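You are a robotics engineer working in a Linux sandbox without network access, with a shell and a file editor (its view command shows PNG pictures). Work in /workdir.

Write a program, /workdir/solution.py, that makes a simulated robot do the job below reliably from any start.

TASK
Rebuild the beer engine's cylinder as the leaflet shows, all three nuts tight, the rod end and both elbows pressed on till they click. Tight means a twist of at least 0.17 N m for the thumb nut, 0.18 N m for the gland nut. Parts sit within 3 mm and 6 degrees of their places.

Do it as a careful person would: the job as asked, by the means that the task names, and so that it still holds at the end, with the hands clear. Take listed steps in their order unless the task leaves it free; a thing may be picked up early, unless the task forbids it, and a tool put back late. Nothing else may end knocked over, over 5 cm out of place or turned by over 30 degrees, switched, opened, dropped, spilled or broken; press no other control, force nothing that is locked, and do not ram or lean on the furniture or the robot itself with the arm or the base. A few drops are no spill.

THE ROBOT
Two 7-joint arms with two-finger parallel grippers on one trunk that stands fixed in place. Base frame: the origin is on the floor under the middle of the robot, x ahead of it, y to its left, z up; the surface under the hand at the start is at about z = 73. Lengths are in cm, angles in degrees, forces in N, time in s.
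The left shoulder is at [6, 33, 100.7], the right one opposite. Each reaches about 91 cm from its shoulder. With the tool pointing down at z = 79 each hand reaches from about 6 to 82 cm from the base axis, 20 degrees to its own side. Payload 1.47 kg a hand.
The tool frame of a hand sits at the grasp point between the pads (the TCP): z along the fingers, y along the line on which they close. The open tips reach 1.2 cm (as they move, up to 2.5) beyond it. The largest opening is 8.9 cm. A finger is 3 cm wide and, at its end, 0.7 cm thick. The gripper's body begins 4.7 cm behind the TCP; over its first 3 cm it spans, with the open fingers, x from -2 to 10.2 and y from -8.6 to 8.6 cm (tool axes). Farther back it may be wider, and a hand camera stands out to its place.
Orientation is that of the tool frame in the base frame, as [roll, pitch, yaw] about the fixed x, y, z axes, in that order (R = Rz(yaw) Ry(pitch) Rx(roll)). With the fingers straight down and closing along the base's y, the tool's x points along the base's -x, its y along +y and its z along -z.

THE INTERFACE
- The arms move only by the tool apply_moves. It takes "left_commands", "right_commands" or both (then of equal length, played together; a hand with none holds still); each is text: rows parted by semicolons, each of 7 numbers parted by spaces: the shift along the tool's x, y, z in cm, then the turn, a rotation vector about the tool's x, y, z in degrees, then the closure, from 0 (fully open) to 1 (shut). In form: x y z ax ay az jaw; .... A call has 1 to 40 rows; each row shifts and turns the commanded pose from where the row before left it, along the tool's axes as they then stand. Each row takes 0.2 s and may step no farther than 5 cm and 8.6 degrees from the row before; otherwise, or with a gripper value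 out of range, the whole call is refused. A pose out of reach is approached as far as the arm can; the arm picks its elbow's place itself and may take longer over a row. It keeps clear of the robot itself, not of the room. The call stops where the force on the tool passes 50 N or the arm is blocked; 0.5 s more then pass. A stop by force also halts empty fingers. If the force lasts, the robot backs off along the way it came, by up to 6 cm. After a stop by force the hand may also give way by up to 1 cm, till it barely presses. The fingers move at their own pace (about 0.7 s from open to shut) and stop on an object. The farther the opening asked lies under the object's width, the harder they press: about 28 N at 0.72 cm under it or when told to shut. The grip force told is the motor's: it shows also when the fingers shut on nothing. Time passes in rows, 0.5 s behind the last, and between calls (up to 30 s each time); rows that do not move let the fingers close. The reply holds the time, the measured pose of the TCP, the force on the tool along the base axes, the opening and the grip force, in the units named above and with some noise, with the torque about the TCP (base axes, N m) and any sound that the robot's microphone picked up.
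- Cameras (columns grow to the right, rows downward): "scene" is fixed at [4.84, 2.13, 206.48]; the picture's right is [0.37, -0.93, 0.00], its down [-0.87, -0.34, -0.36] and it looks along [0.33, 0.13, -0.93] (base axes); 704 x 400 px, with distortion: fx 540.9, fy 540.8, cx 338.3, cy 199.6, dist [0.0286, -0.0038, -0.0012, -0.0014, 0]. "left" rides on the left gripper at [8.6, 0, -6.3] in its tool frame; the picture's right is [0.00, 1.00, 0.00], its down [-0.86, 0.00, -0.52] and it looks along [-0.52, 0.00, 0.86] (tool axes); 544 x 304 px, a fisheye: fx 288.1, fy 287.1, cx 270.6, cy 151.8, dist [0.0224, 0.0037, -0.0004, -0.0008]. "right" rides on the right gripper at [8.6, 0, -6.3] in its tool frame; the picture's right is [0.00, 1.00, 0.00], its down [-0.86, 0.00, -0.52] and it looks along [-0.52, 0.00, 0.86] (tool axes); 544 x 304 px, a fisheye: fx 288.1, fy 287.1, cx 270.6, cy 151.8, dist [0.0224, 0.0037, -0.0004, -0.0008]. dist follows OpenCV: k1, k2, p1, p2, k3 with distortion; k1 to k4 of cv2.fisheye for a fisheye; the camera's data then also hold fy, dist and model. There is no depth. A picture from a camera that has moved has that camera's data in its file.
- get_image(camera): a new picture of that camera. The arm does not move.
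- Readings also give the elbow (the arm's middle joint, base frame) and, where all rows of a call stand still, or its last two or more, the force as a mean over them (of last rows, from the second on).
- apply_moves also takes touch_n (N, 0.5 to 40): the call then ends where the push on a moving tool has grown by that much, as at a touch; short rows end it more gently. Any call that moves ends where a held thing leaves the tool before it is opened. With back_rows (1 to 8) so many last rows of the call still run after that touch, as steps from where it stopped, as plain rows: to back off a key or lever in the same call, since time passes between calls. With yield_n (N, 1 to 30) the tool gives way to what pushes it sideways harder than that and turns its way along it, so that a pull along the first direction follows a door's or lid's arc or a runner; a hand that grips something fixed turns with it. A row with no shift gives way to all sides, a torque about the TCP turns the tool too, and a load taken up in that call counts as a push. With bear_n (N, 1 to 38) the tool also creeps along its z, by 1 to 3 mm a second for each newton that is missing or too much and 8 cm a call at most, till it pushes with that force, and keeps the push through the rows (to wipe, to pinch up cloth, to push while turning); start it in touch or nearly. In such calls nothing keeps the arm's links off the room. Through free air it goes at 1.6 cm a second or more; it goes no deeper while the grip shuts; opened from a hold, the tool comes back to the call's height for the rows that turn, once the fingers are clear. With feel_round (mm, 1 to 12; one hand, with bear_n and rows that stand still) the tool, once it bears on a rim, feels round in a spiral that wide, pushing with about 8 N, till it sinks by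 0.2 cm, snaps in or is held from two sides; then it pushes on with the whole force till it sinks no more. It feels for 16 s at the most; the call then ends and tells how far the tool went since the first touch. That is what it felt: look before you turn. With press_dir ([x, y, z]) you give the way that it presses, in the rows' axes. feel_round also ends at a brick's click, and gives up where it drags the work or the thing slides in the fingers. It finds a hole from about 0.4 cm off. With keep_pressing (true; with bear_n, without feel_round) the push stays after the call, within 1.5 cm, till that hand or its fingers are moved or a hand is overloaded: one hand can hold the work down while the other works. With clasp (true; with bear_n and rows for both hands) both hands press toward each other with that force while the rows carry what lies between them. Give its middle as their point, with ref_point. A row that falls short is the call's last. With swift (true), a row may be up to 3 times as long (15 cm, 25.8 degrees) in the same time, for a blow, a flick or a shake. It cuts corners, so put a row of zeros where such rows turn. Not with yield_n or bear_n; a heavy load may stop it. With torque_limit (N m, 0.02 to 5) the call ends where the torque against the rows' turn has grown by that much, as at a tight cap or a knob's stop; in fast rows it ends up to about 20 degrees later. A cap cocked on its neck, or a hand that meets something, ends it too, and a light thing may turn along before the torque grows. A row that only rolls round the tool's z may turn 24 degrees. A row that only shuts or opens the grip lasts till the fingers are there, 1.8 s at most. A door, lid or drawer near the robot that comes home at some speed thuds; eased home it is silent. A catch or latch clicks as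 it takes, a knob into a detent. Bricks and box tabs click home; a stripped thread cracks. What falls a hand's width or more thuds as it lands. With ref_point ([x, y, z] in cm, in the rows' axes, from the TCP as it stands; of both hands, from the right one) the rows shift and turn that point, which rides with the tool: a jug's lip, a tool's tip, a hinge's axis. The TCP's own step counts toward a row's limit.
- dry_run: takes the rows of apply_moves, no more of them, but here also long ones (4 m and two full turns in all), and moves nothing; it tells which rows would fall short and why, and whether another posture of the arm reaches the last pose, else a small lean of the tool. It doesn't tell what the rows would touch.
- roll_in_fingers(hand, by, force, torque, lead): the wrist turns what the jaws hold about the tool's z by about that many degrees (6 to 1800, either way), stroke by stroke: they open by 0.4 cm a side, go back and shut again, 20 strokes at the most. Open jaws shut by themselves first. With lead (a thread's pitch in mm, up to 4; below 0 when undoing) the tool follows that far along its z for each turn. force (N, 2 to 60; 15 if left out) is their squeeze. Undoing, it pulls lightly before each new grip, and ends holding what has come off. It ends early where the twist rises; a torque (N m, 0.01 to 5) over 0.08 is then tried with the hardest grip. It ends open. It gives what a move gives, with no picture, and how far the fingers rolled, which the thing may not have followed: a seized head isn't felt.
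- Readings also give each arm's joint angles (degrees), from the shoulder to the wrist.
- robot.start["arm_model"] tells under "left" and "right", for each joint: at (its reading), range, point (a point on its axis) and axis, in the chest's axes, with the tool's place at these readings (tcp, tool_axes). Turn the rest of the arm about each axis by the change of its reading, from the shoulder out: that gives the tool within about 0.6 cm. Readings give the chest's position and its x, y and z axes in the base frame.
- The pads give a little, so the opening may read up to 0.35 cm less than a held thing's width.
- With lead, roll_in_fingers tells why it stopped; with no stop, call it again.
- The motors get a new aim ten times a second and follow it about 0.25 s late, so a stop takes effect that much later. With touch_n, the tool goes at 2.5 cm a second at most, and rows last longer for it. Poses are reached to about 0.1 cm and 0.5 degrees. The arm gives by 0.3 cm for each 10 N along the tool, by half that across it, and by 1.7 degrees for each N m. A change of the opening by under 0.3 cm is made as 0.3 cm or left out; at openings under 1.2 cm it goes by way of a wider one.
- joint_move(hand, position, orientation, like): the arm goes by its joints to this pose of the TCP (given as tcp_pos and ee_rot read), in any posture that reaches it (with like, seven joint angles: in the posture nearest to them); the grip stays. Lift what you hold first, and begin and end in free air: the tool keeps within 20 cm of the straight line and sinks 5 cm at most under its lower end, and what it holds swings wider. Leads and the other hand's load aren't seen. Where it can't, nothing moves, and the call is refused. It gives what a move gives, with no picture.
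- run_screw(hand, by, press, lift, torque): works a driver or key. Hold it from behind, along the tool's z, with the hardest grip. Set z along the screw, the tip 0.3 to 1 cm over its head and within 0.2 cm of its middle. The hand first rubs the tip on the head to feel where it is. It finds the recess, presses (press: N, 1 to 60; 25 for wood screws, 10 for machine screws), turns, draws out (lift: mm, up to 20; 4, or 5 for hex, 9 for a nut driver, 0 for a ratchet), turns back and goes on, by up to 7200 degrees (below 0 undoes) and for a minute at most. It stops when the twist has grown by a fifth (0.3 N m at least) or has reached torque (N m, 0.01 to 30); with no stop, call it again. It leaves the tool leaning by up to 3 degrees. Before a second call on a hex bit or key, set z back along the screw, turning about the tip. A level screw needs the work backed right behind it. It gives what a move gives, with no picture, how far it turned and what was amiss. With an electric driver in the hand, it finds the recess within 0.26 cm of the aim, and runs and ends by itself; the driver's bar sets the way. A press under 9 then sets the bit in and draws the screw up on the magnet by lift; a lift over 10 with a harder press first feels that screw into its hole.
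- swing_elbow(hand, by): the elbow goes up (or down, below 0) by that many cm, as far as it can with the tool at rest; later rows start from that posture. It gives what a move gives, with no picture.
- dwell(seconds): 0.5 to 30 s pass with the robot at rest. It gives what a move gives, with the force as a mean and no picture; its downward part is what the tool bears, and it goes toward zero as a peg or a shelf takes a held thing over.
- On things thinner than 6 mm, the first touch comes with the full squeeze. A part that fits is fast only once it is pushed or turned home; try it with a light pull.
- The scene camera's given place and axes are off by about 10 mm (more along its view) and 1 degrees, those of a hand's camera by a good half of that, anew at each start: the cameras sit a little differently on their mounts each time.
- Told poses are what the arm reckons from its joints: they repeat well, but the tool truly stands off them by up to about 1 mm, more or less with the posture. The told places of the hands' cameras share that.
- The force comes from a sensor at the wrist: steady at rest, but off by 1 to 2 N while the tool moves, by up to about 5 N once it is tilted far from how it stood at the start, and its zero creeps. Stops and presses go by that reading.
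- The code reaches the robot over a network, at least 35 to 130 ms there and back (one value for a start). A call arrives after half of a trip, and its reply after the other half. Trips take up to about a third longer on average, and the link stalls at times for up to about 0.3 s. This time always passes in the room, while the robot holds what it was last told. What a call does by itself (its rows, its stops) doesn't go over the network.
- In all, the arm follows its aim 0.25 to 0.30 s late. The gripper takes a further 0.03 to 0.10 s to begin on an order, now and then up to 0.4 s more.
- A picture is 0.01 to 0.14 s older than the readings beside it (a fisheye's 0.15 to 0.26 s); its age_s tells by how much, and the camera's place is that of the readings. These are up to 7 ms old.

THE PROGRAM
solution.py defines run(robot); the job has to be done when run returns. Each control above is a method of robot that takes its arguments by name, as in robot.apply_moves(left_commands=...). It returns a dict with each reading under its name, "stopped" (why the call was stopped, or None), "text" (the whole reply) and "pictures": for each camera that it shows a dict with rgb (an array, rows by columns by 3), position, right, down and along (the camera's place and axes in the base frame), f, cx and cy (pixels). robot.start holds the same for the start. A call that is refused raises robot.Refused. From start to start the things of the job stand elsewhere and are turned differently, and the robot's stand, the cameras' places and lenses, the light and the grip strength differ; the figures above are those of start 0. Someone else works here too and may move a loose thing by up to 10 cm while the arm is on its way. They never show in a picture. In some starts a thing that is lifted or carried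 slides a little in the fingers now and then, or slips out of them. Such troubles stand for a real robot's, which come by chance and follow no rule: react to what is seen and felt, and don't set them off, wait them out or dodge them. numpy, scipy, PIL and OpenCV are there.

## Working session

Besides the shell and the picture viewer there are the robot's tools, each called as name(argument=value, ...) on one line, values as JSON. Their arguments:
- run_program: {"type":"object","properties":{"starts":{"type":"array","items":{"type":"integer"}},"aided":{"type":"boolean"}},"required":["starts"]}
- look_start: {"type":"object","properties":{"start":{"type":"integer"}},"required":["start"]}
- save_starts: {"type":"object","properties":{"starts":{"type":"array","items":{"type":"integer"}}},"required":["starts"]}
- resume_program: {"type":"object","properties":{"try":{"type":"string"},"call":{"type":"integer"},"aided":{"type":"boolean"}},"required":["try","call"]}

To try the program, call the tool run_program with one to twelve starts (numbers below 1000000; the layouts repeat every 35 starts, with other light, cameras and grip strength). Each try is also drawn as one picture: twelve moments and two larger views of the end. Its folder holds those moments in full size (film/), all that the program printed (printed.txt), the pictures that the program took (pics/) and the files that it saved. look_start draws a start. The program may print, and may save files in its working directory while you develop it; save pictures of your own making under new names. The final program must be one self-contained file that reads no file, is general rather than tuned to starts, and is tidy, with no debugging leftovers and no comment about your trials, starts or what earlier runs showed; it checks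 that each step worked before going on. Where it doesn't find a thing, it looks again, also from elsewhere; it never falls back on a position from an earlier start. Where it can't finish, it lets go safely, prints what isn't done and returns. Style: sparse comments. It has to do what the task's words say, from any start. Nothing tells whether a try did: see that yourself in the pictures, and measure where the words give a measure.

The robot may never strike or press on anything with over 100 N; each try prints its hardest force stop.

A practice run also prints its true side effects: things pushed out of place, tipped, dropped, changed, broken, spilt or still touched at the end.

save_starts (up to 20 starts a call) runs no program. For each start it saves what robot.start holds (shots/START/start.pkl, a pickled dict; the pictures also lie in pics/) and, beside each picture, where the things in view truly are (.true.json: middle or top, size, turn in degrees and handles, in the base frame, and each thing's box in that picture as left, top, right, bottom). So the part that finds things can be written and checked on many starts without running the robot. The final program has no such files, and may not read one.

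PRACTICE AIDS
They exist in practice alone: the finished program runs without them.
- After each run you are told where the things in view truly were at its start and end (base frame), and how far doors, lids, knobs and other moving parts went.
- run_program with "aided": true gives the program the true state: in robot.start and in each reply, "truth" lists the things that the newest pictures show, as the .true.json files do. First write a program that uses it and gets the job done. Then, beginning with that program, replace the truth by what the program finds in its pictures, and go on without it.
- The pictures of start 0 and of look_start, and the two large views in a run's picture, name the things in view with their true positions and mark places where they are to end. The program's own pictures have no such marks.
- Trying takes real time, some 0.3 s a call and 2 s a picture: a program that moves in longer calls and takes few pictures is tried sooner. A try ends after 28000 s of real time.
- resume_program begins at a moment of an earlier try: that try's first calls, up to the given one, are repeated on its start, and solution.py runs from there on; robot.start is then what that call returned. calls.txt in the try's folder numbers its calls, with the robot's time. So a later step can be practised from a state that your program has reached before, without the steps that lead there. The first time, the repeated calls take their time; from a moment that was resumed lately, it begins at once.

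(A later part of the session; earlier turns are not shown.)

```bash
cd /workdir && cat src/g_cell.py src/h_grips.py
```

```text
# ---------------------------------------------------------------- the workplace

def calibrate(shots, pose):
    """Fits the mount of a hand's camera together with the bottom end's pose as that hand finds it."""
    def posed(x):
        return nudged(pose, np.r_[x[6:9], 0, 0, x[9]])

    mount = shots[0].mount
    x, told = np.r_[mount, 0, 0, 0, 0], np.zeros(10)
    spread = [0.6, 0.6, 1, 0.6, 0.6, 0.6, 2, 2, 0.04, 3]
    sights = [Sight(s, BOTTOM_END, lambda x, s=s: inv(s.place(x[:6])) @ posed(x)) for s in shots]
    for s in sights:
        alone = level_fit([s.shot], BOTTOM_END, pose, (2, 2, 1, 3), (14, 12, 10, 8, 7, 6, 5, 4, 3, 2, 2, 1.5))
        s.outline(x)
        s.target = s.shot.pixel(carry(alone.pose, s.P))
        s.weight = np.full(len(s.P), float(alone.share > 0.45 and alone.count > 120))
    x = Fit(sights, x, spread, (6, 4), told, matched=True).x
    sights += [Sight(s, BLOCK, lambda x, s=s: inv(s.place(x[:6])) @ posed(x) @ shift(BLOCK_X)) for s in shots]
    x = Fit(sights, x, spread, (5, 4, 3, 2), told).x
    sights += [Sight(s, FINGER_EDGES, lambda x, s=s: inv(s.place(x[:6])) @ s.tool, clear=True, masked=False)
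               for s in shots]
    fit = Fit(sights, x, spread, (5, 4, 3, 2, 2, 1.5, 1.5), told)
    mount[:] = fit.x[:6]
    for s in shots:
        s.mask_fingers()
    fit.pose = posed(fit.x)
    return fit


class Cell:
    def __init__(self, robot):
        self.robot, self.reply = robot, robot.start
        chest = frame(self.reply["chest position"], np.array(self.reply["chest axes"], float).T)
        self.hands = [Hand(self, name, robot.start["arm_model"][name], chest) for name in HANDS]
        self.workers, self.clicks = [], 0
        self.chance = np.random.default_rng(0)
        self.floor = BENCH + 24
        self.plan = self.top = None
        self.base, self.block = Thing("bottom end", BOTTOM_END), Thing("block", BLOCK)
        self.leaflet, self.tower = Thing("leaflet", LEAFLET, gap=1.0), Thing("finished cylinder", TOWER)
        self.parts = [Thing(name) for name in LOOKS for _ in range(1 + (name in ("barrel seal", "thumb nut")))]
        self.things = [self.base, self.block, self.leaflet] + self.parts + [self.tower]

    def call(self, name, **arguments):
        reply = getattr(self.robot, name)(**arguments)
        if "left_tcp_pos" in reply:
            self.reply = reply
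        heard = reply["text"].partition("heard:")[2].partition("\n")[0]
        self.clicks += "click" in heard or "snap" in heard
        return reply

    def balls(self, skip=()):
        return np.vstack([np.zeros((0, 4))] + [t.balls() for t in self.things if t.pose is not None and t not in skip])

    def headroom(self):
        """The height of the TCP that clears the tall parts while they are loose, wherever they stand."""
        return BENCH + max([p.skin[:, 2].max() + 4 for p in self.parts if p.loose and p.pose is not None] + [0])

    def overview(self):
        return Shot(self.call("get_image", camera="scene")["pictures"]["scene"], np.zeros(6))

    def find_bottom_end(self):
        pictures = self.robot.start["pictures"]
        shots = [Shot(pictures["scene"], np.zeros(6))] + [Shot(pictures[h.name], h.mount, h.pose) for h in self.hands]
        fit = spot_bottom_end(shots)
        if fit.share < 0.5:
            for hand in self.hands:
                hand.park()
            fit = spot_bottom_end([self.overview()] + [hand.shoot() for hand in self.hands])
        if fit.share < 0.4:
            raise Trouble("the bottom end is not to be seen")
        self.base.pose = frame((*fit.pose[:2, 3], BENCH), fit.pose[:3, :3])

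    def look_down(self, hand, target, yaw, pitch=0):
        """A picture of the target from above the tallest things, taken as nearly as asked."""
        yaw = heading(target - hand.chain.shoulder) + hand.side * yaw
        yaws = yaw + np.arange(-45, 46, 15)
        views = hand.viewpoints(target, (30, 33, 36, 40, 44), yaws, np.arange(-10, 51, 10))
        views = [v for v in views if v[1][2, 3] > BENCH + 28]
        views.sort(key=lambda v: v[0][0] / 3 + abs(v[0][1] - yaw) / 12 + abs(v[0][2] - pitch) / 10 - 2 * v[2])
        for _, pose, _ in views[:3]:
            if hand.plan(pose) is not None:
                with suppress(Trouble):
                    hand.travel(pose)
                return [hand.shoot()]
        return []

    def survey(self):
        self.find_bottom_end()
        self.workers = [h for h in self.hands if apart(frame(h.chain.shoulder), self.base.pose) < 80]
        shots = []
        for hand in self.workers:
            hand.other.park()
            mine = []
            for yaw, pitch in ((45, 0), (90, 20), (135, 0), (180, 20), (225, 10), (270, 20)):
                mine += self.look_down(hand, self.base.pose[:3, 3] + 4 * UP, yaw, pitch)
            for x, y, yaw in ((-14, -18, 180), (10, -18, 90), (10, 28, 90), (-14, 28, 180), (-12, 24, 45), (-12, -16, 45)):
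                target = carry(self.base.pose, (x, y, 0))
                if self.nearest(target) is hand:
                    mine += self.look_down(hand, target, yaw, 15)
            if len(mine) < 3:
                raise Trouble(f"the {hand.name} hand cannot look at the bench")
            hand.base = self.base.pose = calibrate(mine, self.base.pose).pose
            shots += mine
        self.leaflet.pose = spot_leaflet(shots, self.base.pose).pose
        self.block.pose = level_fit(shots, BLOCK, self.base.pose @ shift(BLOCK_X), (0.5, 0.5, 0.02, 1)).pose
        self.plan = Plan(self.base.pose, (-36, 34), (-42, 58), 0.2)
        self.top = bench_top(shots, self.plan)
        self.identify(self.parts, shots)

    def nearest(self, target):
        return min(self.workers, key=lambda h: norm(h.chain.shoulder[:2] - target[:2]))

    def identify(self, parts, shots, near=None, fallen=False):
        """Finds the parts in the shots; those that do not show are left without a pose."""
        allowed = cv2.dilate(self.top, np.ones((11, 11), np.uint8))
        if near is not None:
            allowed = allowed * (np.linalg.norm(self.plan.P[..., :2] - near[:2], axis=-1) < 18)
        for part in parts:
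            part.pose = None
        self.plan.drape([self.base, self.block] + [p for p in self.parts if not p.loose] if fallen else [])
        for part in parts:
            for s in shots:
                s.mask_fingers()
                if part.name != "barrel":
                    s.mask_sheet(self.leaflet.pose, (-21.6, -0.3), (21.6, 30.5))
            others = [t for t in self.things if t is not part and t is not self.leaflet]
            fits = [sighting(shots, self.plan, allowed, part, others, tumbled) for tumbled in {False, fallen}]
            fit = max(filter(None, fits), key=lambda f: f.merit, default=None)
            part.lost = fit is None or fit.merit < part.faint * (1.1 if near is None else 1.4)
            if not part.lost:
                part.pose = fit.pose
        tall = [p for p in self.parts if p.pose is None and p.name in ("piston", "barrel")]
        self.floor = BENCH + (24 if tall else 5 if any(p.pose is None for p in self.parts) else 0)

    def seek(self, parts):
        """Looks for parts round where they were, then all over the bench."""
        if not parts:
            return
        wide = [carry(self.base.pose, (x, y, 0)) for y in (-20, 8, 36) for x in (-14, 12)]
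        last = parts[0].centre if len(parts) == 1 and parts[0].pose is not None else None
        shots, aside = [], self.chance.uniform(-30, 30)
        for near, targets, yaws in ((last, [last], (60, 150, 240)), (None, wide, (110, 220))):
            if not parts or targets[0] is None:
                continue
            self.floor = max(self.floor, BENCH + 24 * any(p.name in ("piston", "barrel") for p in parts))
            for target in targets:
                hand = self.nearest(target)
                hand.other.park()
                for yaw in yaws:
                    shots += self.look_down(hand, np.r_[target[:2], BENCH], yaw + aside, 15)
            if shots:
                self.identify(parts, shots, near, fallen=True)
                parts = [p for p in parts if p.lost]
        if parts:
            raise Trouble("not found: " + ", ".join(p.name for p in parts))


# ---------------------------------------------------------------- ways to hold the parts

class Grip:
    """The tool's pose in a part's frame: the pads close on point, with pad = (x, distance from the tips) on it."""

    def __init__(self, width, point, yaw=0.0, pitch=0.0, pad=(0.0, 0.0), cost=0.0, play=1.1):
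        R = (tool_pose((0, 0, 0), yaw) @ spin(y=pitch))[:3, :3]
        self.pose = frame(point - R @ (pad[0], 0, tip_reach(width) - pad[1]), R)
        self.width, self.gap, self.slack = width, width + play, max(width + 0.6, 1.25)
        self.pitch, self.cost = pitch, cost

    def low(self, pose):
        """The height of the fingers' lowest corner when the part has this pose."""
        T = pose @ self.pose
        return carry(T, (0, 0, tip_reach(self.width)))[2] - 1.5 * abs(T[2, 0])


def tip_grip(width, low, pitch, yaw=0.0, cost=0.0):
    """A grip of something low, with the fingers' lowest corner at that height."""
    corner = -np.clip(pitch / 15, -1, 1) * (0.9 if abs(pitch) < 55 else 0.6)
    point = (low + (1.5 - abs(corner)) * math.sin(math.radians(abs(pitch)))) * UP
    return Grip(width, point, yaw, pitch, (corner, 0), cost + abs(pitch) / 45 + 0.15 * (pitch < 0))


def wall_grip(side, pitch):
    """A pinch of a barrel seal's wall, one finger inside it; pitched, only the pads' corners reach down."""
    if pitch == 0:
        return Grip(0.95, np.array([0, 2.46 * side, 0.15]))
    return Grip(0.56, np.array([0, 2.66 * side, 0.12]), 0, pitch, (-1.45, 0), pitch / 45, 1.2)


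def lying_grips(part, pose, cramped=False):
    """Grips across and along a part that rests in this pose; cramped adds narrow, shallow and off-centre ones."""
    balls, found, pose = skin(part.solids, 0.15), [], part.variants(pose)[0]
    lying = abs(pose[2, 2]) < 0.6
    for yaw in (0, 180, 90, 270) if lying or not part.round else (0,):
        level = spin(z=-yaw - heading(pose[:3, 2 * lying])) @ frame(R=pose[:3, :3])
        P, r = carry(level, balls[:, :3]), balls[:, 3]
        sides = [side * P[:, 1] + r for side in (1, -1)]
        faces = [P[reach > reach.max() - 0.06] for reach in sides]
        touch = np.mean([face.mean(0) for face in faces], 0)
        long = max(min(np.ptp(face[:, 0]) for face in faces) / 2 - 0.45, 0)
        width, ground = sides[0].max() + sides[1].max(), (P[:, 2] - r).min()
        slides = (0.9 + long) * np.array([0, 0.5, -0.5, 1, -1])
        ways = [(0.12, 0, 1.1)] + [(lift, slide, 0.55) for lift in (0.12, 0.4, 0.64) for slide in slides if cramped]
        for pitch, (lift, slide, play) in product(LEANS, ways) if width < 7 else ():
            slope, sense, height = math.tan(math.radians(abs(pitch))), np.sign(pitch), touch[2] - ground - lift
            aside = min(1.5, height * (1 / slope - slope) / 2)
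            if slide:
                aside = np.clip(aside + slide, 0.3 - height * slope - long, min(2.6, (height - 0.25) / slope) + long)
            corner = np.array([touch[0] + sense * aside, (sides[0].max() - sides[1].max()) / 2, ground + lift])
            cost = abs(pitch) / 90 + 0.5 * (yaw % 180 > 0) + 1.5 * (lift - 0.12) + abs(slide) / (2 + 2 * long) + 1.1 - play
            grip = Grip(width, corner, 0, pitch, (-1.5 * sense, 0), cost, play)
            grip.pose = inv(level) @ grip.pose
            grip.pitch = between(grip.pose[:3, 2], -UP)
            own = part.balls(inv(grip.pose))
            if height > 0.1 and (body_depth(own[:, :3], width) - own[:, 3]).min() > 0.1:
                found.append(grip)
    return found


def elbow_grips():
    """Lying, an elbow is held between spout and back, clear of its stem; standing, by the sides of its body."""
    found = []
    for side in (1, -1):
        up = turn((0, 0, 78 * side))[:, 0]
        for pitch in (55, 62, 70, 78, -25, -32, -40, -48):
            corner = 0.755 * side * np.cross(UP, up) - 0.78 * up + (0.72 + 3 * math.sin(math.radians(abs(pitch)))) * UP
            found.append(Grip(3.29, corner, heading(up) + 180 * (pitch < 0), pitch, (1.5 * np.sign(pitch), 0),
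                              0.3 * (pitch < 0) + max(pitch - 62, 0) / 30))
        for pitch in (63, 70):
            found.append(tip_grip(3.29, 1.25, pitch, 101 * side, 1.0))
            found[-1].pose[:3, 3] += turn((0, 0, 11 * side)) @ (-0.755, 0, 0)
    standing = (0, 10, -10, 20, -20, 30, -30, -34, -38, -42, 40, 50, 60, 66, 72)
    return found + [tip_grip(1.78, 1.3, pitch, yaw) for yaw in (0, 180) for pitch in standing]


def rod_end_grips(part):
    lying = [grip for grip in lying_grips(part, rests(part)[0]) if grip.width < 2 and grip.pitch < 90]
    for grip in lying:
        grip.cost = abs(grip.pitch - 50) / 60
    return lying + [tip_grip(1.88, 0.25, pitch) for pitch in PITCHES]


PITCHES = (0, 10, -10, 20, -20, 30, 40, 50)
LEANS = (1, 12, -12, 25, -25, 35, -35, -41, 45, 50, 55, 63)
WAISTS = {"inlet valve": (1.42, 1.8), "piston flap": (3.38, 0.12), "thumb nut": (2.43, 0.6),
          "rod seal": (1.76, 0.4), "gland nut": (3.36, 0.8)}
SQUEEZES = {"piston flap": 0.4, "rod seal": 0.45}


def grips(part):
    name = part.name
    if name in WAISTS:
        return [tip_grip(*WAISTS[name], pitch) for pitch in PITCHES]
    if name == "barrel seal":
        return [wall_grip(side, pitch) for side in (1, -1) for pitch in (0, 30, 40, 50, 58)]
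    if name == "barrel":
        return [Grip(5.38, 9.7 * UP, 0, p, (0, 1.3), abs(p) / 60, 1.6) for p in PITCHES + (-30, -40)]
    if name == "piston":
        return [Grip(1.0, z * UP, 0, p, (0, 2), abs(p) / 60 + (z - 16.8) / 2, 2.5)
                for z in (16.8, 19) for p in PITCHES + (-30, -40, 65)]
    if name == "top end":
        return [tip_grip(2.56, 2.6 - min(abs(pitch), 20) / 40, pitch, yaw, 0.4 * abs(math.sin(math.radians(yaw))))
                for yaw in range(0, 360, 30) for pitch in (0, 15, 30, 45)]
    return rod_end_grips(part) if name == "rod end" else elbow_grips()


class Seat:
    """Where a part goes, in the bottom end's frame.

    catches: heights above the seat at which the part meets an edge that it has to pass.
    release, rise: the heights above the seat at which it is let go and from which it is lowered.
    host: the thing that takes it, if not the bottom end. force: how hard it may be pushed past the last edge.
    aside: how far the topmost edge stands off the seat's axis. rolls: the turns that the part has to make there.
    """

    def __init__(self, poses, catches=(), release=0.0, rise=None, host=None, force=0, aside=None, rolls=(0,), allows=None):
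        self.poses, self.catches, self.release, self.host, self.force = poses, catches, release, host, force
        self.aside, self.rolls, self.allows = aside, rolls, allows or (lambda grip: True)
        self.worth = np.zeros(len(poses))
        self.rise = rise or max([release, *catches]) + 0.7
        self.inside = release + 0.3 if release > 5 else max(min(catches, default=9) - 0.25, min(release + 0.2, 0.4))


class Move:
    """A hand, a grip, the tool's pose for taking a part, and the part's pose on its seat."""

    def __init__(self, score, hand, grip, take, seat, end):
        self.score, self.hand, self.grip, self.take, self.seat, self.end = score, hand, grip, take, seat, end
```

```bash
cd /workdir && cat src/i_plan.py src/d_arm.py; cat dev/m2.py; cat dev/build.sh; ls dev runs | head -120
```

```text
# ---------------------------------------------------------------- choosing hand, grip and way

BARRED = -99.0
DROPS = {"thumb nut": (0, 0.6), "gland nut": (0, 0.6), "rod seal": (0.6, 1.3), "inlet valve": (0.3,)}


class Planner(Cell):
    def rate(self, hand, ways, opening, balls):
        """Scores ways (lists of tool poses) by the arm's ease and by the room round the hand."""
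        ways = np.array(ways)
        scores = np.full(len(ways), BARRED)
        tips = ways[..., 2, 3] + ways[..., 2, 2] * tip_reach(opening)
        lowest = (tips - 1.5 * abs(ways[..., 2, 0]) - opening / 2 * abs(ways[..., 2, 1])).min(1)
        near = balls[(np.linalg.norm(balls[:, :2] - ways[0, 0, :2, 3], axis=1) < 28) | (balls[:, 2] > BENCH + 8)]
        near = np.vstack([near, hand.other.column()])
        fair = (lowest > BENCH - 0.1) & (ways[:, 0, 2, 2] < 0.1)
        for T in hand.missed:
            fair &= (abs(ways - T)[..., :3, :] @ (1, 1, 1, 0.15)).sum(-1).min(1) > 1.2
        tried = np.flatnonzero(fair)
        tried = tried[hand.clearance(ways[tried, 0], opening, near) > 0.08]
        if not len(tried):
            return scores
        q, short = hand.chain.solve(ways[tried].reshape(-1, 4, 4))
        eases = hand.chain.ease(q, short).reshape(len(tried), -1).min(1)
        for i, ease, postures in zip(tried, eases, q.reshape(len(tried), -1, 7)):
            if ease > 0 and np.ptp(postures[:, 6]) < 200:
                room = hand.clearance(ways[i], opening, near, postures).min()
                if room > 0.08:
                    scores[i] = min(ease, 1) + 1.2 * min(room, 0.8) + 0.1 * min(room, 2) - abs(postures[0, 6]) / 1000
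        return scores

    def takes(self, hand, part, grip, poses):
        """For each pose of the part, the score of taking it with this grip and the tool's best pose."""
        tools = np.array([part.variants(pose) for pose in poses]) @ grip.pose
        ways = [[T, T @ shift(z=-2), T @ shift(z=-4.5), T @ shift(z=-HOVER), above(T, 3)] for T in tools.reshape(-1, 4, 4)]
        scores = self.rate(hand, ways, grip.gap, self.balls([part])).reshape(len(poses), -1)
        return scores.max(1), tools[np.arange(len(poses)), scores.argmax(1)]

    def seats(self, hand, part, grip, seat):
        """The score of seating the part with this grip, and the best of the seat's poses."""
        if not seat.allows(grip):
            return BARRED, None
        options = [(T, worth) for pose, worth in zip(seat.poses, seat.worth) if worth > BARRED / 2
                   for T in part.variants(pose)]
        heights = np.linspace(seat.release, seat.rise + 1, 2 + int((seat.rise - seat.release) / 2.5))
        ways = []
        for T, _ in options:
            T = hand.base @ T
            way = [above(T @ spin(z=roll) @ grip.pose, seat.release) for roll in seat.rolls]
            ways.append(way + [above(T @ grip.pose, z) for z in heights] + [way[0] @ shift(z=-HOVER)])
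        scores = self.rate(hand, ways, grip.slack, self.balls([part])) + [worth for _, worth in options]
        return scores.max(), options[scores.argmax()][0]

    def choose(self, part, seat, more=()):
        """The best single move that brings the part to the seat."""
        best = None
        for grip in sorted([*grips(part), *more], key=lambda g: g.cost):
            if best is not None and best.score > 4.3 + seat.worth.max() - grip.cost:
                break
            for hand in self.workers if seat.allows(grip) else ():
                taking, take = self.takes(hand, part, grip, [part.pose])
                if taking[0] > BARRED / 2:
                    seating, end = self.seats(hand, part, grip, seat)
                    score = taking[0] + seating - grip.cost
                    if score > (BARRED / 2 if best is None else best.score):
                        best = Move(score, hand, grip, take[0], seat, end)
        return best

    def ends(self, part, seat, among=None):
        """The hands and grips that can seat the part, with their scores."""
        found = [(hand, grip, self.seats(hand, part, grip, seat)[0] - grip.cost)
                 for grip in (grips(part) if among is None else among) for hand in self.workers]
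        return [f for f in found if f[2] > BARRED / 2]

    def stopover(self, part, seat, ends):
        """The seat, with each of its poses worth what the best move onward from it scores."""
        seat.worth = np.full(len(seat.poses), BARRED)
        for hand, grip, score in ends:
            seat.worth = np.maximum(seat.worth, self.takes(hand, part, grip, [hand.base @ T for T in seat.poses])[0] + score)
        return seat if seat.worth.max() > BARRED / 2 else None

    def holes(self, part):
        """The holes of the wooden block in which a part with a stem can stand to be gripped anew."""
        block = inv(self.base.pose) @ self.block.pose
        if part.name == "inlet valve":
            return Seat([block @ shift(z=BLOCK_TOP - 1.35)], release=1.9, host=self.block)
        poses = [block @ shift(0, y, BLOCK_TOP - STEM) @ spin(z=yaw)
                 for y in ((0,) if part.name == "inlet elbow" else (-6, 6)) for yaw in range(0, 360, 15)]
        return Seat(poses, [STEM], release=0.6, host=self.block)

    def free_spots(self, part, count=4):
        """Empty places on the bench, in the bottom end's frame, that the arms reach with ease."""
        P = self.plan.P[::10, ::10].reshape(-1, 3) * (1, 1, 0)
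        inside = cv2.distanceTransform(np.pad(self.top, 1), cv2.DIST_L2, 3)[1:-1, 1:-1][::10, ::10].ravel() * self.plan.cell
        balls = self.balls([part])[::3]
        room = cdist(P[:, :2], balls[:, :2]).min(1) - np.hypot(*part.skin[:, :2].T).max()
        far = np.array([np.linalg.norm(P[:, :2] - h.chain.shoulder[:2], axis=1) for h in self.workers])
        local = carry(inv(self.base.pose), P)
        score = np.minimum(room, 10) + np.minimum(inside, 10) / 2 - abs(far - 50).min(0) / 3 - np.maximum(far - 66, 0).max(0) / 2
        if part.pose is not None:
            score -= np.linalg.norm(P[:, :2] - part.centre[:2], axis=1) / 10
        score[(room < 3.5) | (inside < 3 + np.hypot(*part.skin[:, :2].T).max()) | (local[:, 0] > 12)] = BARRED
        spots = []
        while len(spots) < count and score.max() > BARRED:
            spots.append(shift(*local[score.argmax(), :2]))
            score[np.linalg.norm(P - P[score.argmax()], axis=1) < 12] = BARRED
        return spots

    @staticmethod
    def bench_seat(poses, drop):
        def allows(grip):
            return any((T @ grip.pose)[2, 2] < -0.3 and grip.low(T) + drop > 0 for T in (poses[0], poses[-1]))

        return Seat(poses, release=drop, allows=allows)

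    def stands(self, part, ends):
        """Places where a part can be put down the usual way up so that one of the ends can go on."""
        fallen = abs(part.tilt - between(rests(part)[0][:3, 2], UP)) > 25
        seats = (self.bench_seat([spot @ T for T in rests(part, 30)], drop) for spot in self.free_spots(part)
                 for drop in (DROPS.get(part.name, (0,)) if fallen else (0,)))
        if fallen and part.name == "inlet valve":
            seats = [self.holes(part)]
        return filter(None, (self.stopover(part, seat, ends) for seat in seats))

    def move_aside(self, part, ends):
        more = lying_grips(part, part.pose, True) if part.tilt > 20 else ()
        return next(filter(None, (self.choose(part, seat, more) for seat in self.stands(part, ends))), None)

    def move_halfway(self, part, ends):
        """A move that lays a fallen part on its side so that the next one can stand it up."""
        more, others = lying_grips(part, part.pose, True), self.balls([part])[::3, :3]
        for tilt in (tilt for tilt in TUMBLES.get(part.name, ()) if 20 < tilt < 160):
            sides = [T for T in rests(part, 30, True) if abs(between(T[:3, 2], UP) - tilt) < 1]
            ways, onward = sorted(lying_grips(part, sides[0], True), key=lambda g: (g.low(np.eye(4)) < -0.45, g.cost)), []
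            for seat in islice(self.stands(part, ends), 2):
                onward += self.ends(part, seat, [g for g in ways if g.pitch < 80 and seat.allows(g)][:20])
            for spot in self.free_spots(part):
                poses = [spot @ T for T in sides if cdist(part.balls(self.base.pose @ spot @ T)[::3, :3], others).min() > 2]
                side = poses and self.stopover(part, self.bench_seat(poses, DROPS.get(part.name, (0,))[-1]), onward)
                move = side and self.choose(part, side, more)
                if move:
                    return move
        return None

    def next_move(self, part, seat):
        """The move to the seat, or else to a place from which the seat can be reached."""
        if part.name.endswith("elbow") and part.pose[2, 2] < 0.9:
            seat = self.stopover(part, self.holes(part), self.ends(part, seat))
        if part.tilt > 120:
            part.flip()
        move = seat and self.choose(part, seat)
        ends = self.ends(part, seat) if seat and not move else []
        for way in (self.move_aside, self.move_aside, self.move_halfway) if ends else ():
            move = way(part, ends)
            if move:
                break
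            if 60 < part.tilt < 120:
                part.flip()
        if not move:
            part.lost = True
            raise Trouble(f"no grip for the {part.name}")
        return move

    def in_the_way(self, part):
        """Whether the part lies on a flat one, or could hardly be taken once the cylinder stands."""
        for flat in self.parts:
            if flat is not part and flat.name in ("barrel seal", "piston flap") and part.centre[2] > flat.centre[2]:
                if cdist(part.balls()[:, :2], flat.pose[None, :2, 3]).min() < flat.solids[0].outline[0, 1] - 0.1:
                    return True
        if part.name in ("inlet valve", "barrel", "piston"):
            return False
        self.tower.pose = self.base.pose
        more = lying_grips(part, part.pose) if abs(part.pose[2, 2]) < 0.6 else []
        handy = any(self.takes(hand, part, grip, [part.pose])[0][0] > 0.9 for grip in grips(part) + more for hand in self.workers)
        self.tower.pose = None
        return not handy


# ---------------------------------------------------------------- arms

def lean_and_yaw(T):
    """A tool's orientation as a lean away from straight down (rotation vector) after a yaw."""
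    lean = swing(-UP, T[:3, 2])
    return turn_of(lean), heading(lean.T @ T[:3, 1]) - 90


def tool_pose(p, yaw, lean=(0, 0, 0)):
    return frame(p, turn(lean) @ turn((0, 0, yaw)) @ DOWN)


def glide(A, B, laps=0, step=4.0, degrees=8.0):
    """Poses from A (left out) to B; laps adds whole turns of yaw to the short way round."""
    (lean_a, yaw_a), (lean_b, yaw_b) = lean_and_yaw(A), lean_and_yaw(B)
    sweep = wrap(yaw_b - yaw_a) + 360 * laps
    arc = math.hypot(sweep, norm(lean_b - lean_a)) + 0.3 * min(abs(sweep), norm(lean_b - lean_a))
    n = max(1, math.ceil(norm(B[:3, 3] - A[:3, 3]) / step), math.ceil(arc / degrees))
    return [tool_pose(A[:3, 3] + t * (B[:3, 3] - A[:3, 3]), yaw_a + t * sweep, lean_a + t * (lean_b - lean_a))
            for t in np.arange(1, n + 1) / n]


class Chain:
    """Kinematics of one arm, for many postures at once."""

    def __init__(self, model, chest):
        self.zero = np.array(model["at"], float)
        self.range = np.array(model["range"], float)
        self.points = carry(chest, model["point"])
        self.axes = unit(np.array(model["axis"], float) @ chest[:3, :3].T)
        u, _, v = np.linalg.svd(np.array(model["tool_axes"], float).T)
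        self.tool = chest @ frame(model["tcp"], u @ v)
        self.cross = np.array([np.cross(np.eye(3), a) for a in self.axes])
        self.shoulder = self.points[0]

    def forward(self, q):
        a = np.radians(q - self.zero)[..., None, None]
        turns = np.eye(3) + np.sin(a) * self.cross + (1 - np.cos(a)) * (self.cross @ self.cross)
        R, t = np.tile(np.eye(3), (len(q), 1, 1)), np.zeros((len(q), 3))
        points, axes = [], []
        for i in range(7):
            points.append(R @ self.points[i] + t)
            axes.append(R @ self.axes[i])
            R = R @ turns[:, i]
            t = points[-1] - R @ self.points[i]
        T = np.tile(np.eye(4), (len(q), 1, 1))
        T[:, :3, :3], T[:, :3, 3] = R @ self.tool[:3, :3], R @ self.tool[:3, 3] + t
        return T, np.stack(points, 1), np.stack(axes, 1)

    def solve(self, goals, rounds=30):
        """Elbow-up postures for the goals, and how far they fall short. The last joint is not limited."""
        goals = np.array(goals).reshape(-1, 4, 4)
        wrist = goals[:, :3, 3] - 24.7 * goals[:, :3, 2] - self.shoulder
        q = np.tile([0.0, 10.0, 0.0, 100.0, 0.0, 70.0, 0.0], (len(goals), 1))
        sense = self.axes[0][2]
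        straight = self.forward(q[:1])[0][0, :3, 3] - self.shoulder
        q[:, 0] = sense * wrap(np.degrees(np.arctan2(wrist[:, 1], wrist[:, 0])) - heading(straight))
        moving = [0, 1, 3, 4, 5]
        for _ in range(rounds):
            T, points, axes = self.forward(q)
            z = T[:, :3, 2]
            miss = np.c_[(goals[:, :3, 3] - T[:, :3, 3]) / 25, goals[:, :3, 2] - z]
            J = np.concatenate([np.cross(axes, T[:, None, :3, 3] - points) / 25, np.cross(axes, z[:, None])], 2)
            J = J[:, moving]
            d = np.degrees(np.linalg.solve(J @ J.transpose(0, 2, 1) + 2e-3 * np.eye(5), J @ miss[..., None]))[..., 0]
            q[:, moving] += d / np.maximum(1, abs(d).max(1, keepdims=True) / 20)
            q = np.clip(q, np.maximum(self.range[:, 0], [-170, -110, 0, 22, -120, -80, 0]), self.range[:, 1])
            if abs(d).max() < 0.05:
                break
        T, _, axes = self.forward(q)
        x, want = T[:, :3, 0], goals[:, :3, 0]
        q[:, 6] = np.degrees(np.arctan2((np.cross(x, want) * axes[:, 6]).sum(1), (x * want).sum(1)))
        short = np.linalg.norm(goals[:, :3, 3] - T[:, :3, 3], axis=1)
        return q, short + 25 * np.linalg.norm(goals[:, :3, 2] - T[:, :3, 2], axis=1)

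    def ease(self, q, short):
        """At least 1 where postures are well inside what the arm can do, below 0 where they are not."""
        room = np.minimum(q - self.range[:, 0], self.range[:, 1] - q)
        return np.min([1 - short / 0.15 + 9 * (short < 0.05), (q[:, 3] - 30) / 14, (q[:, 5] - 6) / 14,
                       (room[:, 6] - 8) / 20, (room[:, [0, 1, 3, 5]].min(1) - 10) / 15,
                       (115 - abs(q[:, 4])) / 20], axis=0)


def run(robot):
    cell = Job(robot)
    cell.done = 0
    if STATE:
        load_state(cell, STATE)
    for name, step in cell.steps()[cell.done:STOP]:
        note("#", step.__name__)
        if not cell.do(name, step):
            print("NOT DONE", step.__name__)
            break
        cell.done += 1
        save_state(cell, "%02d" % cell.done)
    else:
        print("all done")
    cell.withdraw()
#!/bin/bash
# build.sh [final | state.pkl]; env: MAIN, STOP, DROP
cd /workdir
if [ "$1" = final ]; then cat src/[a-z]_*.py > solution.py; else
  cat src/[a-y]_*.py ${MAIN:-dev/m2.py} dev/logger.py > solution.py
  echo "STOP = ${STOP:-None}; DROP = ${DROP:-None}" >> solution.py
  python3 -c "
import sys,zlib,base64,pickle
f='$1'
print('STATE =',repr(base64.b64encode(zlib.compress(open(f,'rb').read())).decode() if f else None))
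if f: print('resume at call',pickle.load(open(f,'rb'))['n'],file=sys.stderr)" >> solution.py
fi
python3 -m py_compile solution.py && wc -l solution.py
dev:
build.sh
col1.py
crop.py
dv.py
ed.py
keep
lib0.py
logger.py
m1.py
m2.py
m3.py
m4.py
m_survey.py
meas1.py
meas2.py
meas3.py
meas4.py
meas5.py
mont.py
off.py
off2.py
offall.sh
steps.py
t1.py
t10.py
t11.py
t12.py
t13.py
t14.py
t2.py
t3.py
t4.py
t5.py
t6.py
t7.py
t8.py
t9.py
tnut.py
tsurvey.py
v.py
x1.py
x2.py
x_lib.py
xbot.py

runs:
004_start0
005_start0
006_start0
007_start35
008_start36
008_start37
008_start38
008_start39
008_start40
008_start41
008_start42
008_start43
008_start44
008_start45
008_start46
008_start47
009_start35
010_start35
011_start35
012_start35
013_start35
014_start35
015_start35
016_start35
017_start35
018_start35
019_start35
020_start35
021_start35
022_start35
023_start35
024_start70
024_start71
024_start72
024_start73
024_start74
024_start75
024_start76
024_start77
024_start78
024_start79
024_start80
024_start81
026_start71
026_start81
027_start71
027_start81
028_start71
028_start72
028_start81
029_start71
030_start71
030_start72
030_start81
```

```bash
cd /workdir && cat dev/tnut.py dev/logger.py; grep -v "  fit" runs/030_start72/notes.txt | grep -v TORQUE | cut -c1-170 | sed -n '/first_nut/,/rod_seal/p' | head -60
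```

```text
import sys; sys.path.insert(0,'/workdir/dev')
from dv import *
def trace(k,lo,hi,name='thumb nut',every=1):
    log=load_log(k); b,_=pickle.load(open(rundir(k)+'/fits.pkl','rb')); out=[]; prev=None; tot=0; ty=None; tt=0
    for i,(n,kw,r) in enumerate(log):
        if not lo<=i+b<=hi or n!='apply_moves' or isinstance(r,str): continue
        h='left' if 'left_commands' in kw else 'right'; T=pose_of(r,h)
        ts=[t for t in r.get('truth') or [] if t['name']==name]
        t=min(ts,key=lambda t:norm(t['centre']-T[:3,3])) if ts else None
        y=heading(T[:3,1]); d=0 if prev is None else wrap(prev-y); prev=y
        if d>0: tot+=d
        if t:
            tt+=0 if ty is None else wrap(ty-t['yaw']); ty=t['yaw']
        if d<-10: out.append('\n[%d back op%.2f/%.0f]'%(i+b,r[h+'_opening'],r[h+'_grasp_force']))
        elif (i%every==0 or d>10): out.append('%d/%d:%.2f%s%s'%(tot,tt,r[h+'_moment'][2],'!' if r['stopped'] else '',' F%s'%np.round(r[h+'_wrist_force']).astype(int).tolist() if d>10 or i%(every*3)==0 else ''))
    print(' '.join(out))
if __name__=='__main__': trace(*eval(sys.argv[1]))


class Logged:
    def __init__(self, robot):
        self._r, self.start, self.Refused, self.log = robot, robot.start, robot.Refused, [("start", {}, robot.start)]

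    def __getattr__(self, name):
        def call(**k):
            try:
                r = getattr(self._r, name)(**k)
            except self.Refused as e:
                self.log.append((name, k, str(e)))
                raise
            keep = dict(r)
            if name != "get_image":
                keep.pop("pictures", None)
            self.log.append((name, k, keep))
            if r.get("truth"):
                DEV["last"] = r["truth"]
            odd = [l for l in r["text"].split("\n") if not l.startswith(("left_", "right_", "time", "chest", "left joints", "right joints")) and l.strip()]
            if name != "get_image" and odd:
                note("  ~", " | ".join(odd).replace("the force on the tool changed by as much as was asked; the commanded pose now lies on the row's line, as far along as the tool got", "TOUCH").replace("the torque grew by the amount asked; the commanded pose is now the measured one", "TORQUE").replace(" (left hand)", "").replace(" (right hand)", "").replace("apply_moves ", "")[:300])
            return r
        return call


DEV = {"truth": {}, "fits": [], "notes": [], "base": 0}
VERBOSE = True


def note(*a):
    import io
    f = io.StringIO()
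    print(f"[{DEV['base'] + len(DEV['robot'].log) - 1}]", *a, file=f)
    open("notes.txt", "a").write(f.getvalue())


def _wrap(cls, name, after):
    old = getattr(cls, name)

    def new(self, *a, **k):
        r = old(self, *a, **k)
        after(self, r, *a, **k)
        return r
    setattr(cls, name, new)


_Fit_init = Fit.__init__


def _fit_init(self, sights, *a, **k):
    _Fit_init(self, sights, *a, **k)
    import sys
    f = sys._getframe(1)
    names = []
    while f and len(names) < 6:
        names.append(f.f_code.co_name)
        f = f.f_back
    if not {"sighting", "calibrate", "spot_bottom_end", "survey", "tumbled_fit", "rod_tip"} & set(names) and not (names[0] == "fitted" and np.any(a[0])):
        tag = [n for n in names if n not in ("free_fit", "judged_fit", "fitted", "level_fit", "new", "<genexpr>", "<listcomp>")][0]
        for s in sights:
            if len(s.P):
                DEV["fits"].append((DEV["base"] + len(DEV["robot"].log) - 1, tag, getattr(s.shot, "call", 0),
                                    s.shot.lens(carry(s.relative(self.x), s.P)).astype(np.float32), self.share))
        note("  fit", tag, self.x.round(2), "n", self.count, "share %.2f" % self.share)


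Fit.__init__ = _fit_init
_wrap(Hand, "shoot", lambda self, r: setattr(r, "call", DEV["base"] + len(DEV["robot"].log) - 1))


def save_state(cell, tag):
    import pickle
    n = DEV["base"] + len(DEV["robot"].log) - 1
    keep = {k: v for k, v in cell.__dict__.items() if k not in ("robot", "reply")}
    robot, reply = cell.robot, cell.reply
    cell.robot = cell.reply = None
    state = {"n": n, "model": robot.start["arm_model"], "hands": [{k: v for k, v in h.__dict__.items() if k not in ("cell", "chain", "held", "way")} for h in cell.hands],
             "things": [{k: v for k, v in t.__dict__.items() if k not in ("solids", "skin", "core", "middle", "seat", "faint")} for t in cell.things],
             "workers": [h.name for h in cell.workers], "floor": cell.floor, "top": np.packbits(cell.top), "origin": cell.plan.origin,
             "extra": {k: v for k, v in keep.items() if k in ("done", "clicks")}}
    cell.robot, cell.reply = robot, reply
    pickle.dump(state, open(f"state_{tag}.pkl", "wb"))
    note("== state", tag)


def load_state(cell, blob):
    import pickle, base64, zlib
    state = pickle.loads(zlib.decompress(base64.b64decode(blob)))
    DEV["base"] = state["n"]
    for h, d in zip(cell.hands, state["hands"]):
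        h.__dict__.update(d)
        if "aim" not in d: h.aim = h.pose
    for t, d in zip(cell.things, state["things"]):
        t.__dict__.update(d)
    cell.workers = [h for h in cell.hands if h.name in state["workers"]]
    cell.floor = state["floor"]
    cell.plan = Plan(state["origin"], (-36, 34), (-42, 58), 0.2)
    cell.top = np.unpackbits(state["top"])[:cell.plan.P[..., 0].size].reshape(cell.plan.P.shape[:2])
    cell.__dict__.update(state["extra"])


_run = run


def run(robot):
    import pickle, time, traceback
    np.set_printoptions(precision=2, suppress=True, linewidth=170)
    r = DEV["robot"] = Logged(robot)
    if STATE:
        import base64, zlib
        r.start = dict(r.start, arm_model=pickle.loads(zlib.decompress(base64.b64decode(STATE)))["model"])
        r.log[0] = ("start", {}, r.start)
    DEV["last"] = r.start.get("truth") or []
    DEV["rng"] = np.random.default_rng(int(r.start["pictures"]["scene"]["rgb"].sum()) if "scene" in r.start.get("pictures", {}) else 0)
    t = time.time(); c = time.process_time()
    try:
        _run(r)
    except Exception:
        note(traceback.format_exc()); print(traceback.format_exc().splitlines()[-1])
    finally:
        pickle.dump(r.log, open("log.pkl", "wb"))
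        pickle.dump((DEV["base"], DEV["fits"]), open("fits.pkl", "wb"))
        print("real %.0f cpu %.0f" % (time.time() - t, time.process_time() - c))


def true(name):
    return [(t["centre"], t["foot_top_z"], t["yaw"], t["tilt"], t["size"]) for t in DEV.get("last", []) if t["name"].endswith(name)]


def rel(cell, name, near=None):
    B = inv(cell.base.pose)
    if not true(name): return "unseen"
    t = min(true(name), key=lambda t: norm(np.array(t[0]) - near))
    p = carry(B, t[0])
    return "(%.1f,%.1f,%.1f-%.1f y%.0f t%.0f)" % (p[0], p[1], t[1][0] - 73, t[1][1] - 73, wrap(t[2] - heading(cell.base.pose[:3, 0])), t[3])


def _hold_error(hand):
    if hand.held is None or not true(hand.held.name): return ""
    c = carry(hand.pose @ hand.grip, hand.held.middle)
    t = min(true(hand.held.name), key=lambda t: norm(np.array(t[0]) - c))
    return f"err {(np.array(t[0]) - c).round(2)} tilt {t[3]:.0f}/{between((hand.pose @ hand.grip)[:3, 2], UP):.0f}"


_wrap(Handler, "next_move", lambda self, m, part, seat: note("move", part.name, m.hand.name, "p%.0f w%.1f s%.1f" % (m.grip.pitch, m.grip.width, m.score), "" if m.seat is seat else f"via {m.end[:3, 3].round(1)}"))
_wrap(Handler, "close_on", lambda self, r, hand, *a: note("close", r, hand.opening, hand.reading("grasp_force"), _hold_error(hand)))
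_wrap(Handler, "look_at_hold", lambda self, r, hand, *a: note("hold", _hold_error(hand)))
_wrap(Handler, "lower", lambda self, r, hand, *a: note("lower %.2f" % r, hand.push, _hold_error(hand)))
_wrap(Handler, "feel", lambda self, r, hand, *a: note("feel", hand.pose[:3, 3], hand.push, _hold_error(hand)))
_wrap(Handler, "misfit", lambda self, r, hand, part, *a, **k: note("seated", part.name, rel(self, part.name, part.centre), "saw", None if r is None else (r[:3, 3].round(2), "tilt %.0f yaw %.1f" % (between(r[:3, 2], UP), heading(r[:3, 0]))), "merit %.2f n %d" % DEV["judged"]))
_judged = judged_fit


def judged_fit(*a, **k):
    f = _judged(*a, **k)
    DEV["judged"] = (f.merit, f.count)
    return f


_wrap(Handler, "sidestep", lambda self, r, hand, goal: note("sidestep", r, goal[:2, 3], _hold_error(hand)))
_wrap(Handler, "rod_tip", lambda self, r, piston: note("tip", r, rel(self, "piston", piston.centre)))
_wrap(Winder, "wind", lambda self, r, most: note("wind", r, "%.0f twist %.2f" % (self.turned, self.twist()), _hold_error(self.hand)))
_wrap(Winder, "caught", lambda self, r: note("caught", r))
_press = Handler.press


def _traced(self, hand, home, *a, **k):
    n = len(DEV["robot"].log)
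    r = _press(self, hand, home, *a, **k)
    rs = [x[2] for x in DEV["robot"].log[n:] if x[0] == "apply_moves"]
    note("press", r, " ".join("%.2f:%.0f" % (x[hand.name + "_tcp_pos"][2] - home, x[hand.name + "_wrist_force"][2] - hand.idle_force[2]) for x in rs), _hold_error(hand))
    return r


Handler.press = _traced
_follow = Hand.follow


def _tfollow(self, poses, *a, **k):
    import sys
    if DROP and self.held and sys._getframe(1).f_code.co_name == "travel" and DEV["rng"].random() < DROP.get(self.held.name, DROP.get("", 0)) and DEV.setdefault("dropped", {}).setdefault(id(self.held), 0) < 1:
        DEV["dropped"][id(self.held)] += 1
        n = DEV["rng"].integers(1, max(2, int(len(poses) * 0.75)))
        note("DROP", self.held.name, "at %.1f" % (poses[n - 1][2, 3] - 73))
        rows = self.rows(poses[:n + 1], self.aim)
        rows[-1][6] = self.row(opening=self.opening + 1.5)[6]
        self.play(rows + [self.row(opening=self.opening + 1.5)] * 2)
        return self.jaws(self.asked)
    r = _follow(self, poses, *a, **k)
    if k.get("torque_limit") == 0.4:
        note("turned", self.reading("moment"), self.push)
    return r


Hand.follow = _tfollow
_wrap(Cell, "seek", lambda self, r, parts: parts and note("sought", [(p.name, carry(inv(self.base.pose), p.centre).round(1), round(p.tilt), rel(self, p.name, p.centre)) for p in parts], "merit %.2f n %d" % DEV["judged"]))
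_print = print


def print(*a, **k):
    _print(*a, **k)
    if "file" not in k:
        note("!!", *a)
[259] # first_nut
[259] move thumb nut right p0 w2.4 s4.1 
[267] close True 2.5 22.8 err [ 0.01 -0.03  0.01] tilt 0/0
[270] hold err [ 0.04  0.03 -0.04] tilt 0/0
[275]   ~ stopped in row 11: TOUCH
[275] lower 0.03 [-0.07 -0.08  0.19] err [ 0.06 -0.02  0.02] tilt 0/0
[287] wind False 462 twist -0.01 err [ 0.04 -0.04  0.02] tilt 0/0
[289] caught True
[321] wind False 1806 twist -0.01 err [-0.02 -0.04  0.1 ] tilt 0/0
[324] seated thumb nut (0.0,5.0,16.6-18.4 y-36 t0) saw (array([-0.01, -0.01, -0.15]), 'tilt 1 yaw 0.0') merit 0.66 n 85
[324] == state 10
[324] # second_nut
[324] move thumb nut right p0 w2.4 s3.7 
[332] close True 2.5 25.5 err [-0.04  0.01  0.01] tilt 0/0
[335] hold err [ 0.03  0.04 -0.01] tilt 0/0
[338]   ~ stopped in row 11: TOUCH
[338] lower 0.04 [ 1.23 -0.52  0.45] err [-0.    0.01  0.01] tilt 0/0
[350] wind False 462 twist -0.01 err [ 0.01  0.   -0.05] tilt 0/0
[352] caught True
[686] wind True 2986 twist 0.25 err [-0.02 -0.01 -0.11] tilt 0/0
[689] seated thumb nut (-0.0,-5.0,16.4-18.3 y-101 t0) saw (array([ 0.02, -0.04, -0.17]), 'tilt 1 yaw -0.0') merit 0.71 n 85
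[689] == state 11
[689] # tighten_both
[696] close True 2.5 23.1 err [ 0.09 -0.01  0.05] tilt 0/0
[986] wind True 826 twist 0.24 err [ 0.04 -0.   -0.06] tilt 0/0
[995] close True 2.5 22.6 err [ 0.05  0.04 -0.04] tilt 0/0
[1028] wind True 83 twist 0.28 err [ 0.05  0.07 -0.06] tilt 0/0
[1037] close True 2.5 23.5 err [ 0.07 -0.01 -0.05] tilt 0/0
[1099] wind True 166 twist 0.25 err [ 0.05 -0.03 -0.05] tilt 0/0
[1108] close True 2.5 22.1 err [ 0.02  0.05 -0.05] tilt 0/0
[1131] wind True 52 twist 0.26 err [ 0.02  0.07 -0.17] tilt 0/0
[1140] close True 2.46 27.0 err [ 0.07 -0.01 -0.05] tilt 0/0
[1152] wind True 30 twist 0.27 err [-0.1  -0.08 -0.02] tilt 0/0
[1161] close True 2.5 22.7 err [ 0.03  0.04 -0.05] tilt 0/0
[1182] wind True 49 twist 0.27 err [ 0.    0.05 -0.14] tilt 0/0
[1184] !! tighten_both: the thumb nuts keep turning
[1191] close True 2.46 22.8 err [ 0.06 -0.02 -0.05] tilt 0/0
[1246] wind True 147 twist 0.23 err [ 0.05 -0.02 -0.17] tilt 0/1
[1255] close True 2.5 25.1 err [ 0.05  0.06 -0.04] tilt 0/0
[1300] wind True 112 twist 0.33 err [ 0.03  0.01 -0.03] tilt 0/0
[1309] close True 2.46 22.5 err [ 0.03 -0.04 -0.04] tilt 0/0
[1323] wind True 41 twist 0.29 err [-0.04 -0.05 -0.02] tilt 0/0
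[1332] close True 2.5 22.5 err [ 0.02  0.04 -0.05] tilt 0/0
[1347] wind True 34 twist 0.30 err [ 0.03  0.03 -0.02] tilt 0/0
[1356] close True 2.5 24.4 err [ 0.07  0.01 -0.05] tilt 0/0
[1483] wind True 354 twist 0.29 err [ 0.07 -0.03  0.01] tilt 0/0
[1492] close True 2.5 24.8 err [ 0.01  0.04 -0.05] tilt 0/0
[1503] wind True 27 twist 0.32 err [ 0.1   0.03 -0.05] tilt 0/0
[1505] == state 12
[1505] # rod_seal
```

```bash
cd /workdir && cat dev/v.py | head -120; cat dev/off.py | head -80
```

```text
import sys; sys.path.insert(0,'/workdir/dev')
from dv import *
exec(sys.argv[1])
"""offline planning over all layouts: python3 dev/off.py lo hi"""
import sys; sys.path.insert(0,'/workdir/dev')
from dv import *
FIX=pickle.load(open('/workdir/dev/keep/fix.pkl','rb'))
class R: pass
def layout(k):
    r=R(); r.start=pickle.load(open(f'/workdir/shots/{k}/start.pkl','rb'))
    c=Job(r); B=FIX[k].copy(); B[2,3]=73; c.base.pose=B; c.block.pose=B@shift(BLOCK_X)
    c.workers=[h for h in c.hands if apart(frame(h.chain.shoulder),B)<80]
    for h in c.hands: h.base=B
    T={}
    for cam in ('scene','left','right'):
        for t in json.load(open(f'/workdir/shots/{k}/pics/000_{cam}.true.json'))['things']: T[t['name'],tuple(t['centre'])]=t
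    for t in T.values():
        n=t['name'].replace('cylinder ','')
        if n=='leaflet': c.leaflet.pose=frame((*t['centre'][:2],73))@spin(z=t['yaw']+90)@shift(-7.1)@spin(y=LEAFLET_LEAN); continue
        ps=[p for p in c.parts if p.name==n and p.pose is None]
        if not ps: continue
        p=ps[0]
        if n.endswith('elbow') or n=='rod end':
            rs=rests(p); rng=np.random.default_rng(k+int(os.environ.get('SEED',0))*100); best=None
            for i in rng.permutation(len(rs)):
                T0=frame((*t['centre'][:2],73+max(0,t['centre'][2]-73.8)*(n!='rod end')))@rs[i]
                d=min(0.02,min(depth_in(o.solids,carry(inv(o.pose),p.balls(T0)[:,:3])).min() for o in (c.base,c.block)))
                if best is None or d>best[0]+.03: best=(d,T0)
            p.pose=best[1]
        else:
            Rz=spin(z=t['yaw']+90); m=carry(Rz,p.middle); p.pose=frame((t['centre'][0]-m[0],t['centre'][1]-m[1],t['foot_top_z'][0]))@Rz
    c.plan=Plan(B,(-36,34),(-42,58),0.2); L=carry(inv(B),c.plan.P); c.top=((L[...,0]>-25.5)&(L[...,1]>-31)).astype(np.uint8); c.floor=73
    return c
class Done(Exception): pass
def dry(c,k):
    out=[]
    def deliver(part,seat):
        for _ in range(4):
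            t=time.time()
            try: m=c.next_move(part,seat)
            except Trouble as e: out.append('FAIL!'); part.pose=c.base.pose@seat.poses[0]; raise Done
            out.append(f"{m.hand.name[0]}{m.grip.pitch:.0f}"+(f"({m.score:.1f})" if m.score<2.5 else '')+('' if m.seat is seat else '>')+(f'[{time.time()-t:.0f}s]' if time.time()-t>8 else ''))
            part.pose=c.base.pose@m.end
            if m.seat is seat: raise Done
    c.deliver=deliver
    for p in c.parts:
        if p.pose is None: p.pose=c.base.pose@shift(-12,-12)@rests(p)[0]
    pre=[]
    def grasp(part,m): pre.append(f"{part.name}:{m.hand.name[0]}{m.grip.pitch:.0f}({m.score:.1f})"); part.pose=c.base.pose@m.end; return True
    c.grasp=grasp; c.bring=c.let_go=lambda m:None
    t=time.time(); c.clear_the_way(); pre.append('%.0fs'%(time.time()-t))
    for name,step in c.steps():
        if name is None: continue
        ps=[p for p in c.parts if p.name==name and p.loose and p.pose is not None]
        out.append('|'+name.split()[0][:3])
        if not ps:
            p=[p for p in c.parts if p.name==name and p.loose][0]; p.pose=c.base.pose@shift(-12,-12)@rests(p)[0]; ps=[p]; out.append('?')
        try: step(ps[0])
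        except Done: pass
        if name=='thumb nut': ps[0].pose=shift(z=-.55)@ps[0].pose
        if name=='gland nut': ps[0].pose=shift(z=-.5)@ps[0].pose
        ps[0].loose=False
    s=' '.join(out).replace(' |','|'); print(k,*pre,s if len(sys.argv)>2 else s[s.rindex('|inl'):],flush=True)
if __name__=='__main__':
    for k in eval(sys.argv[1]): dry(layout(k),k)
```

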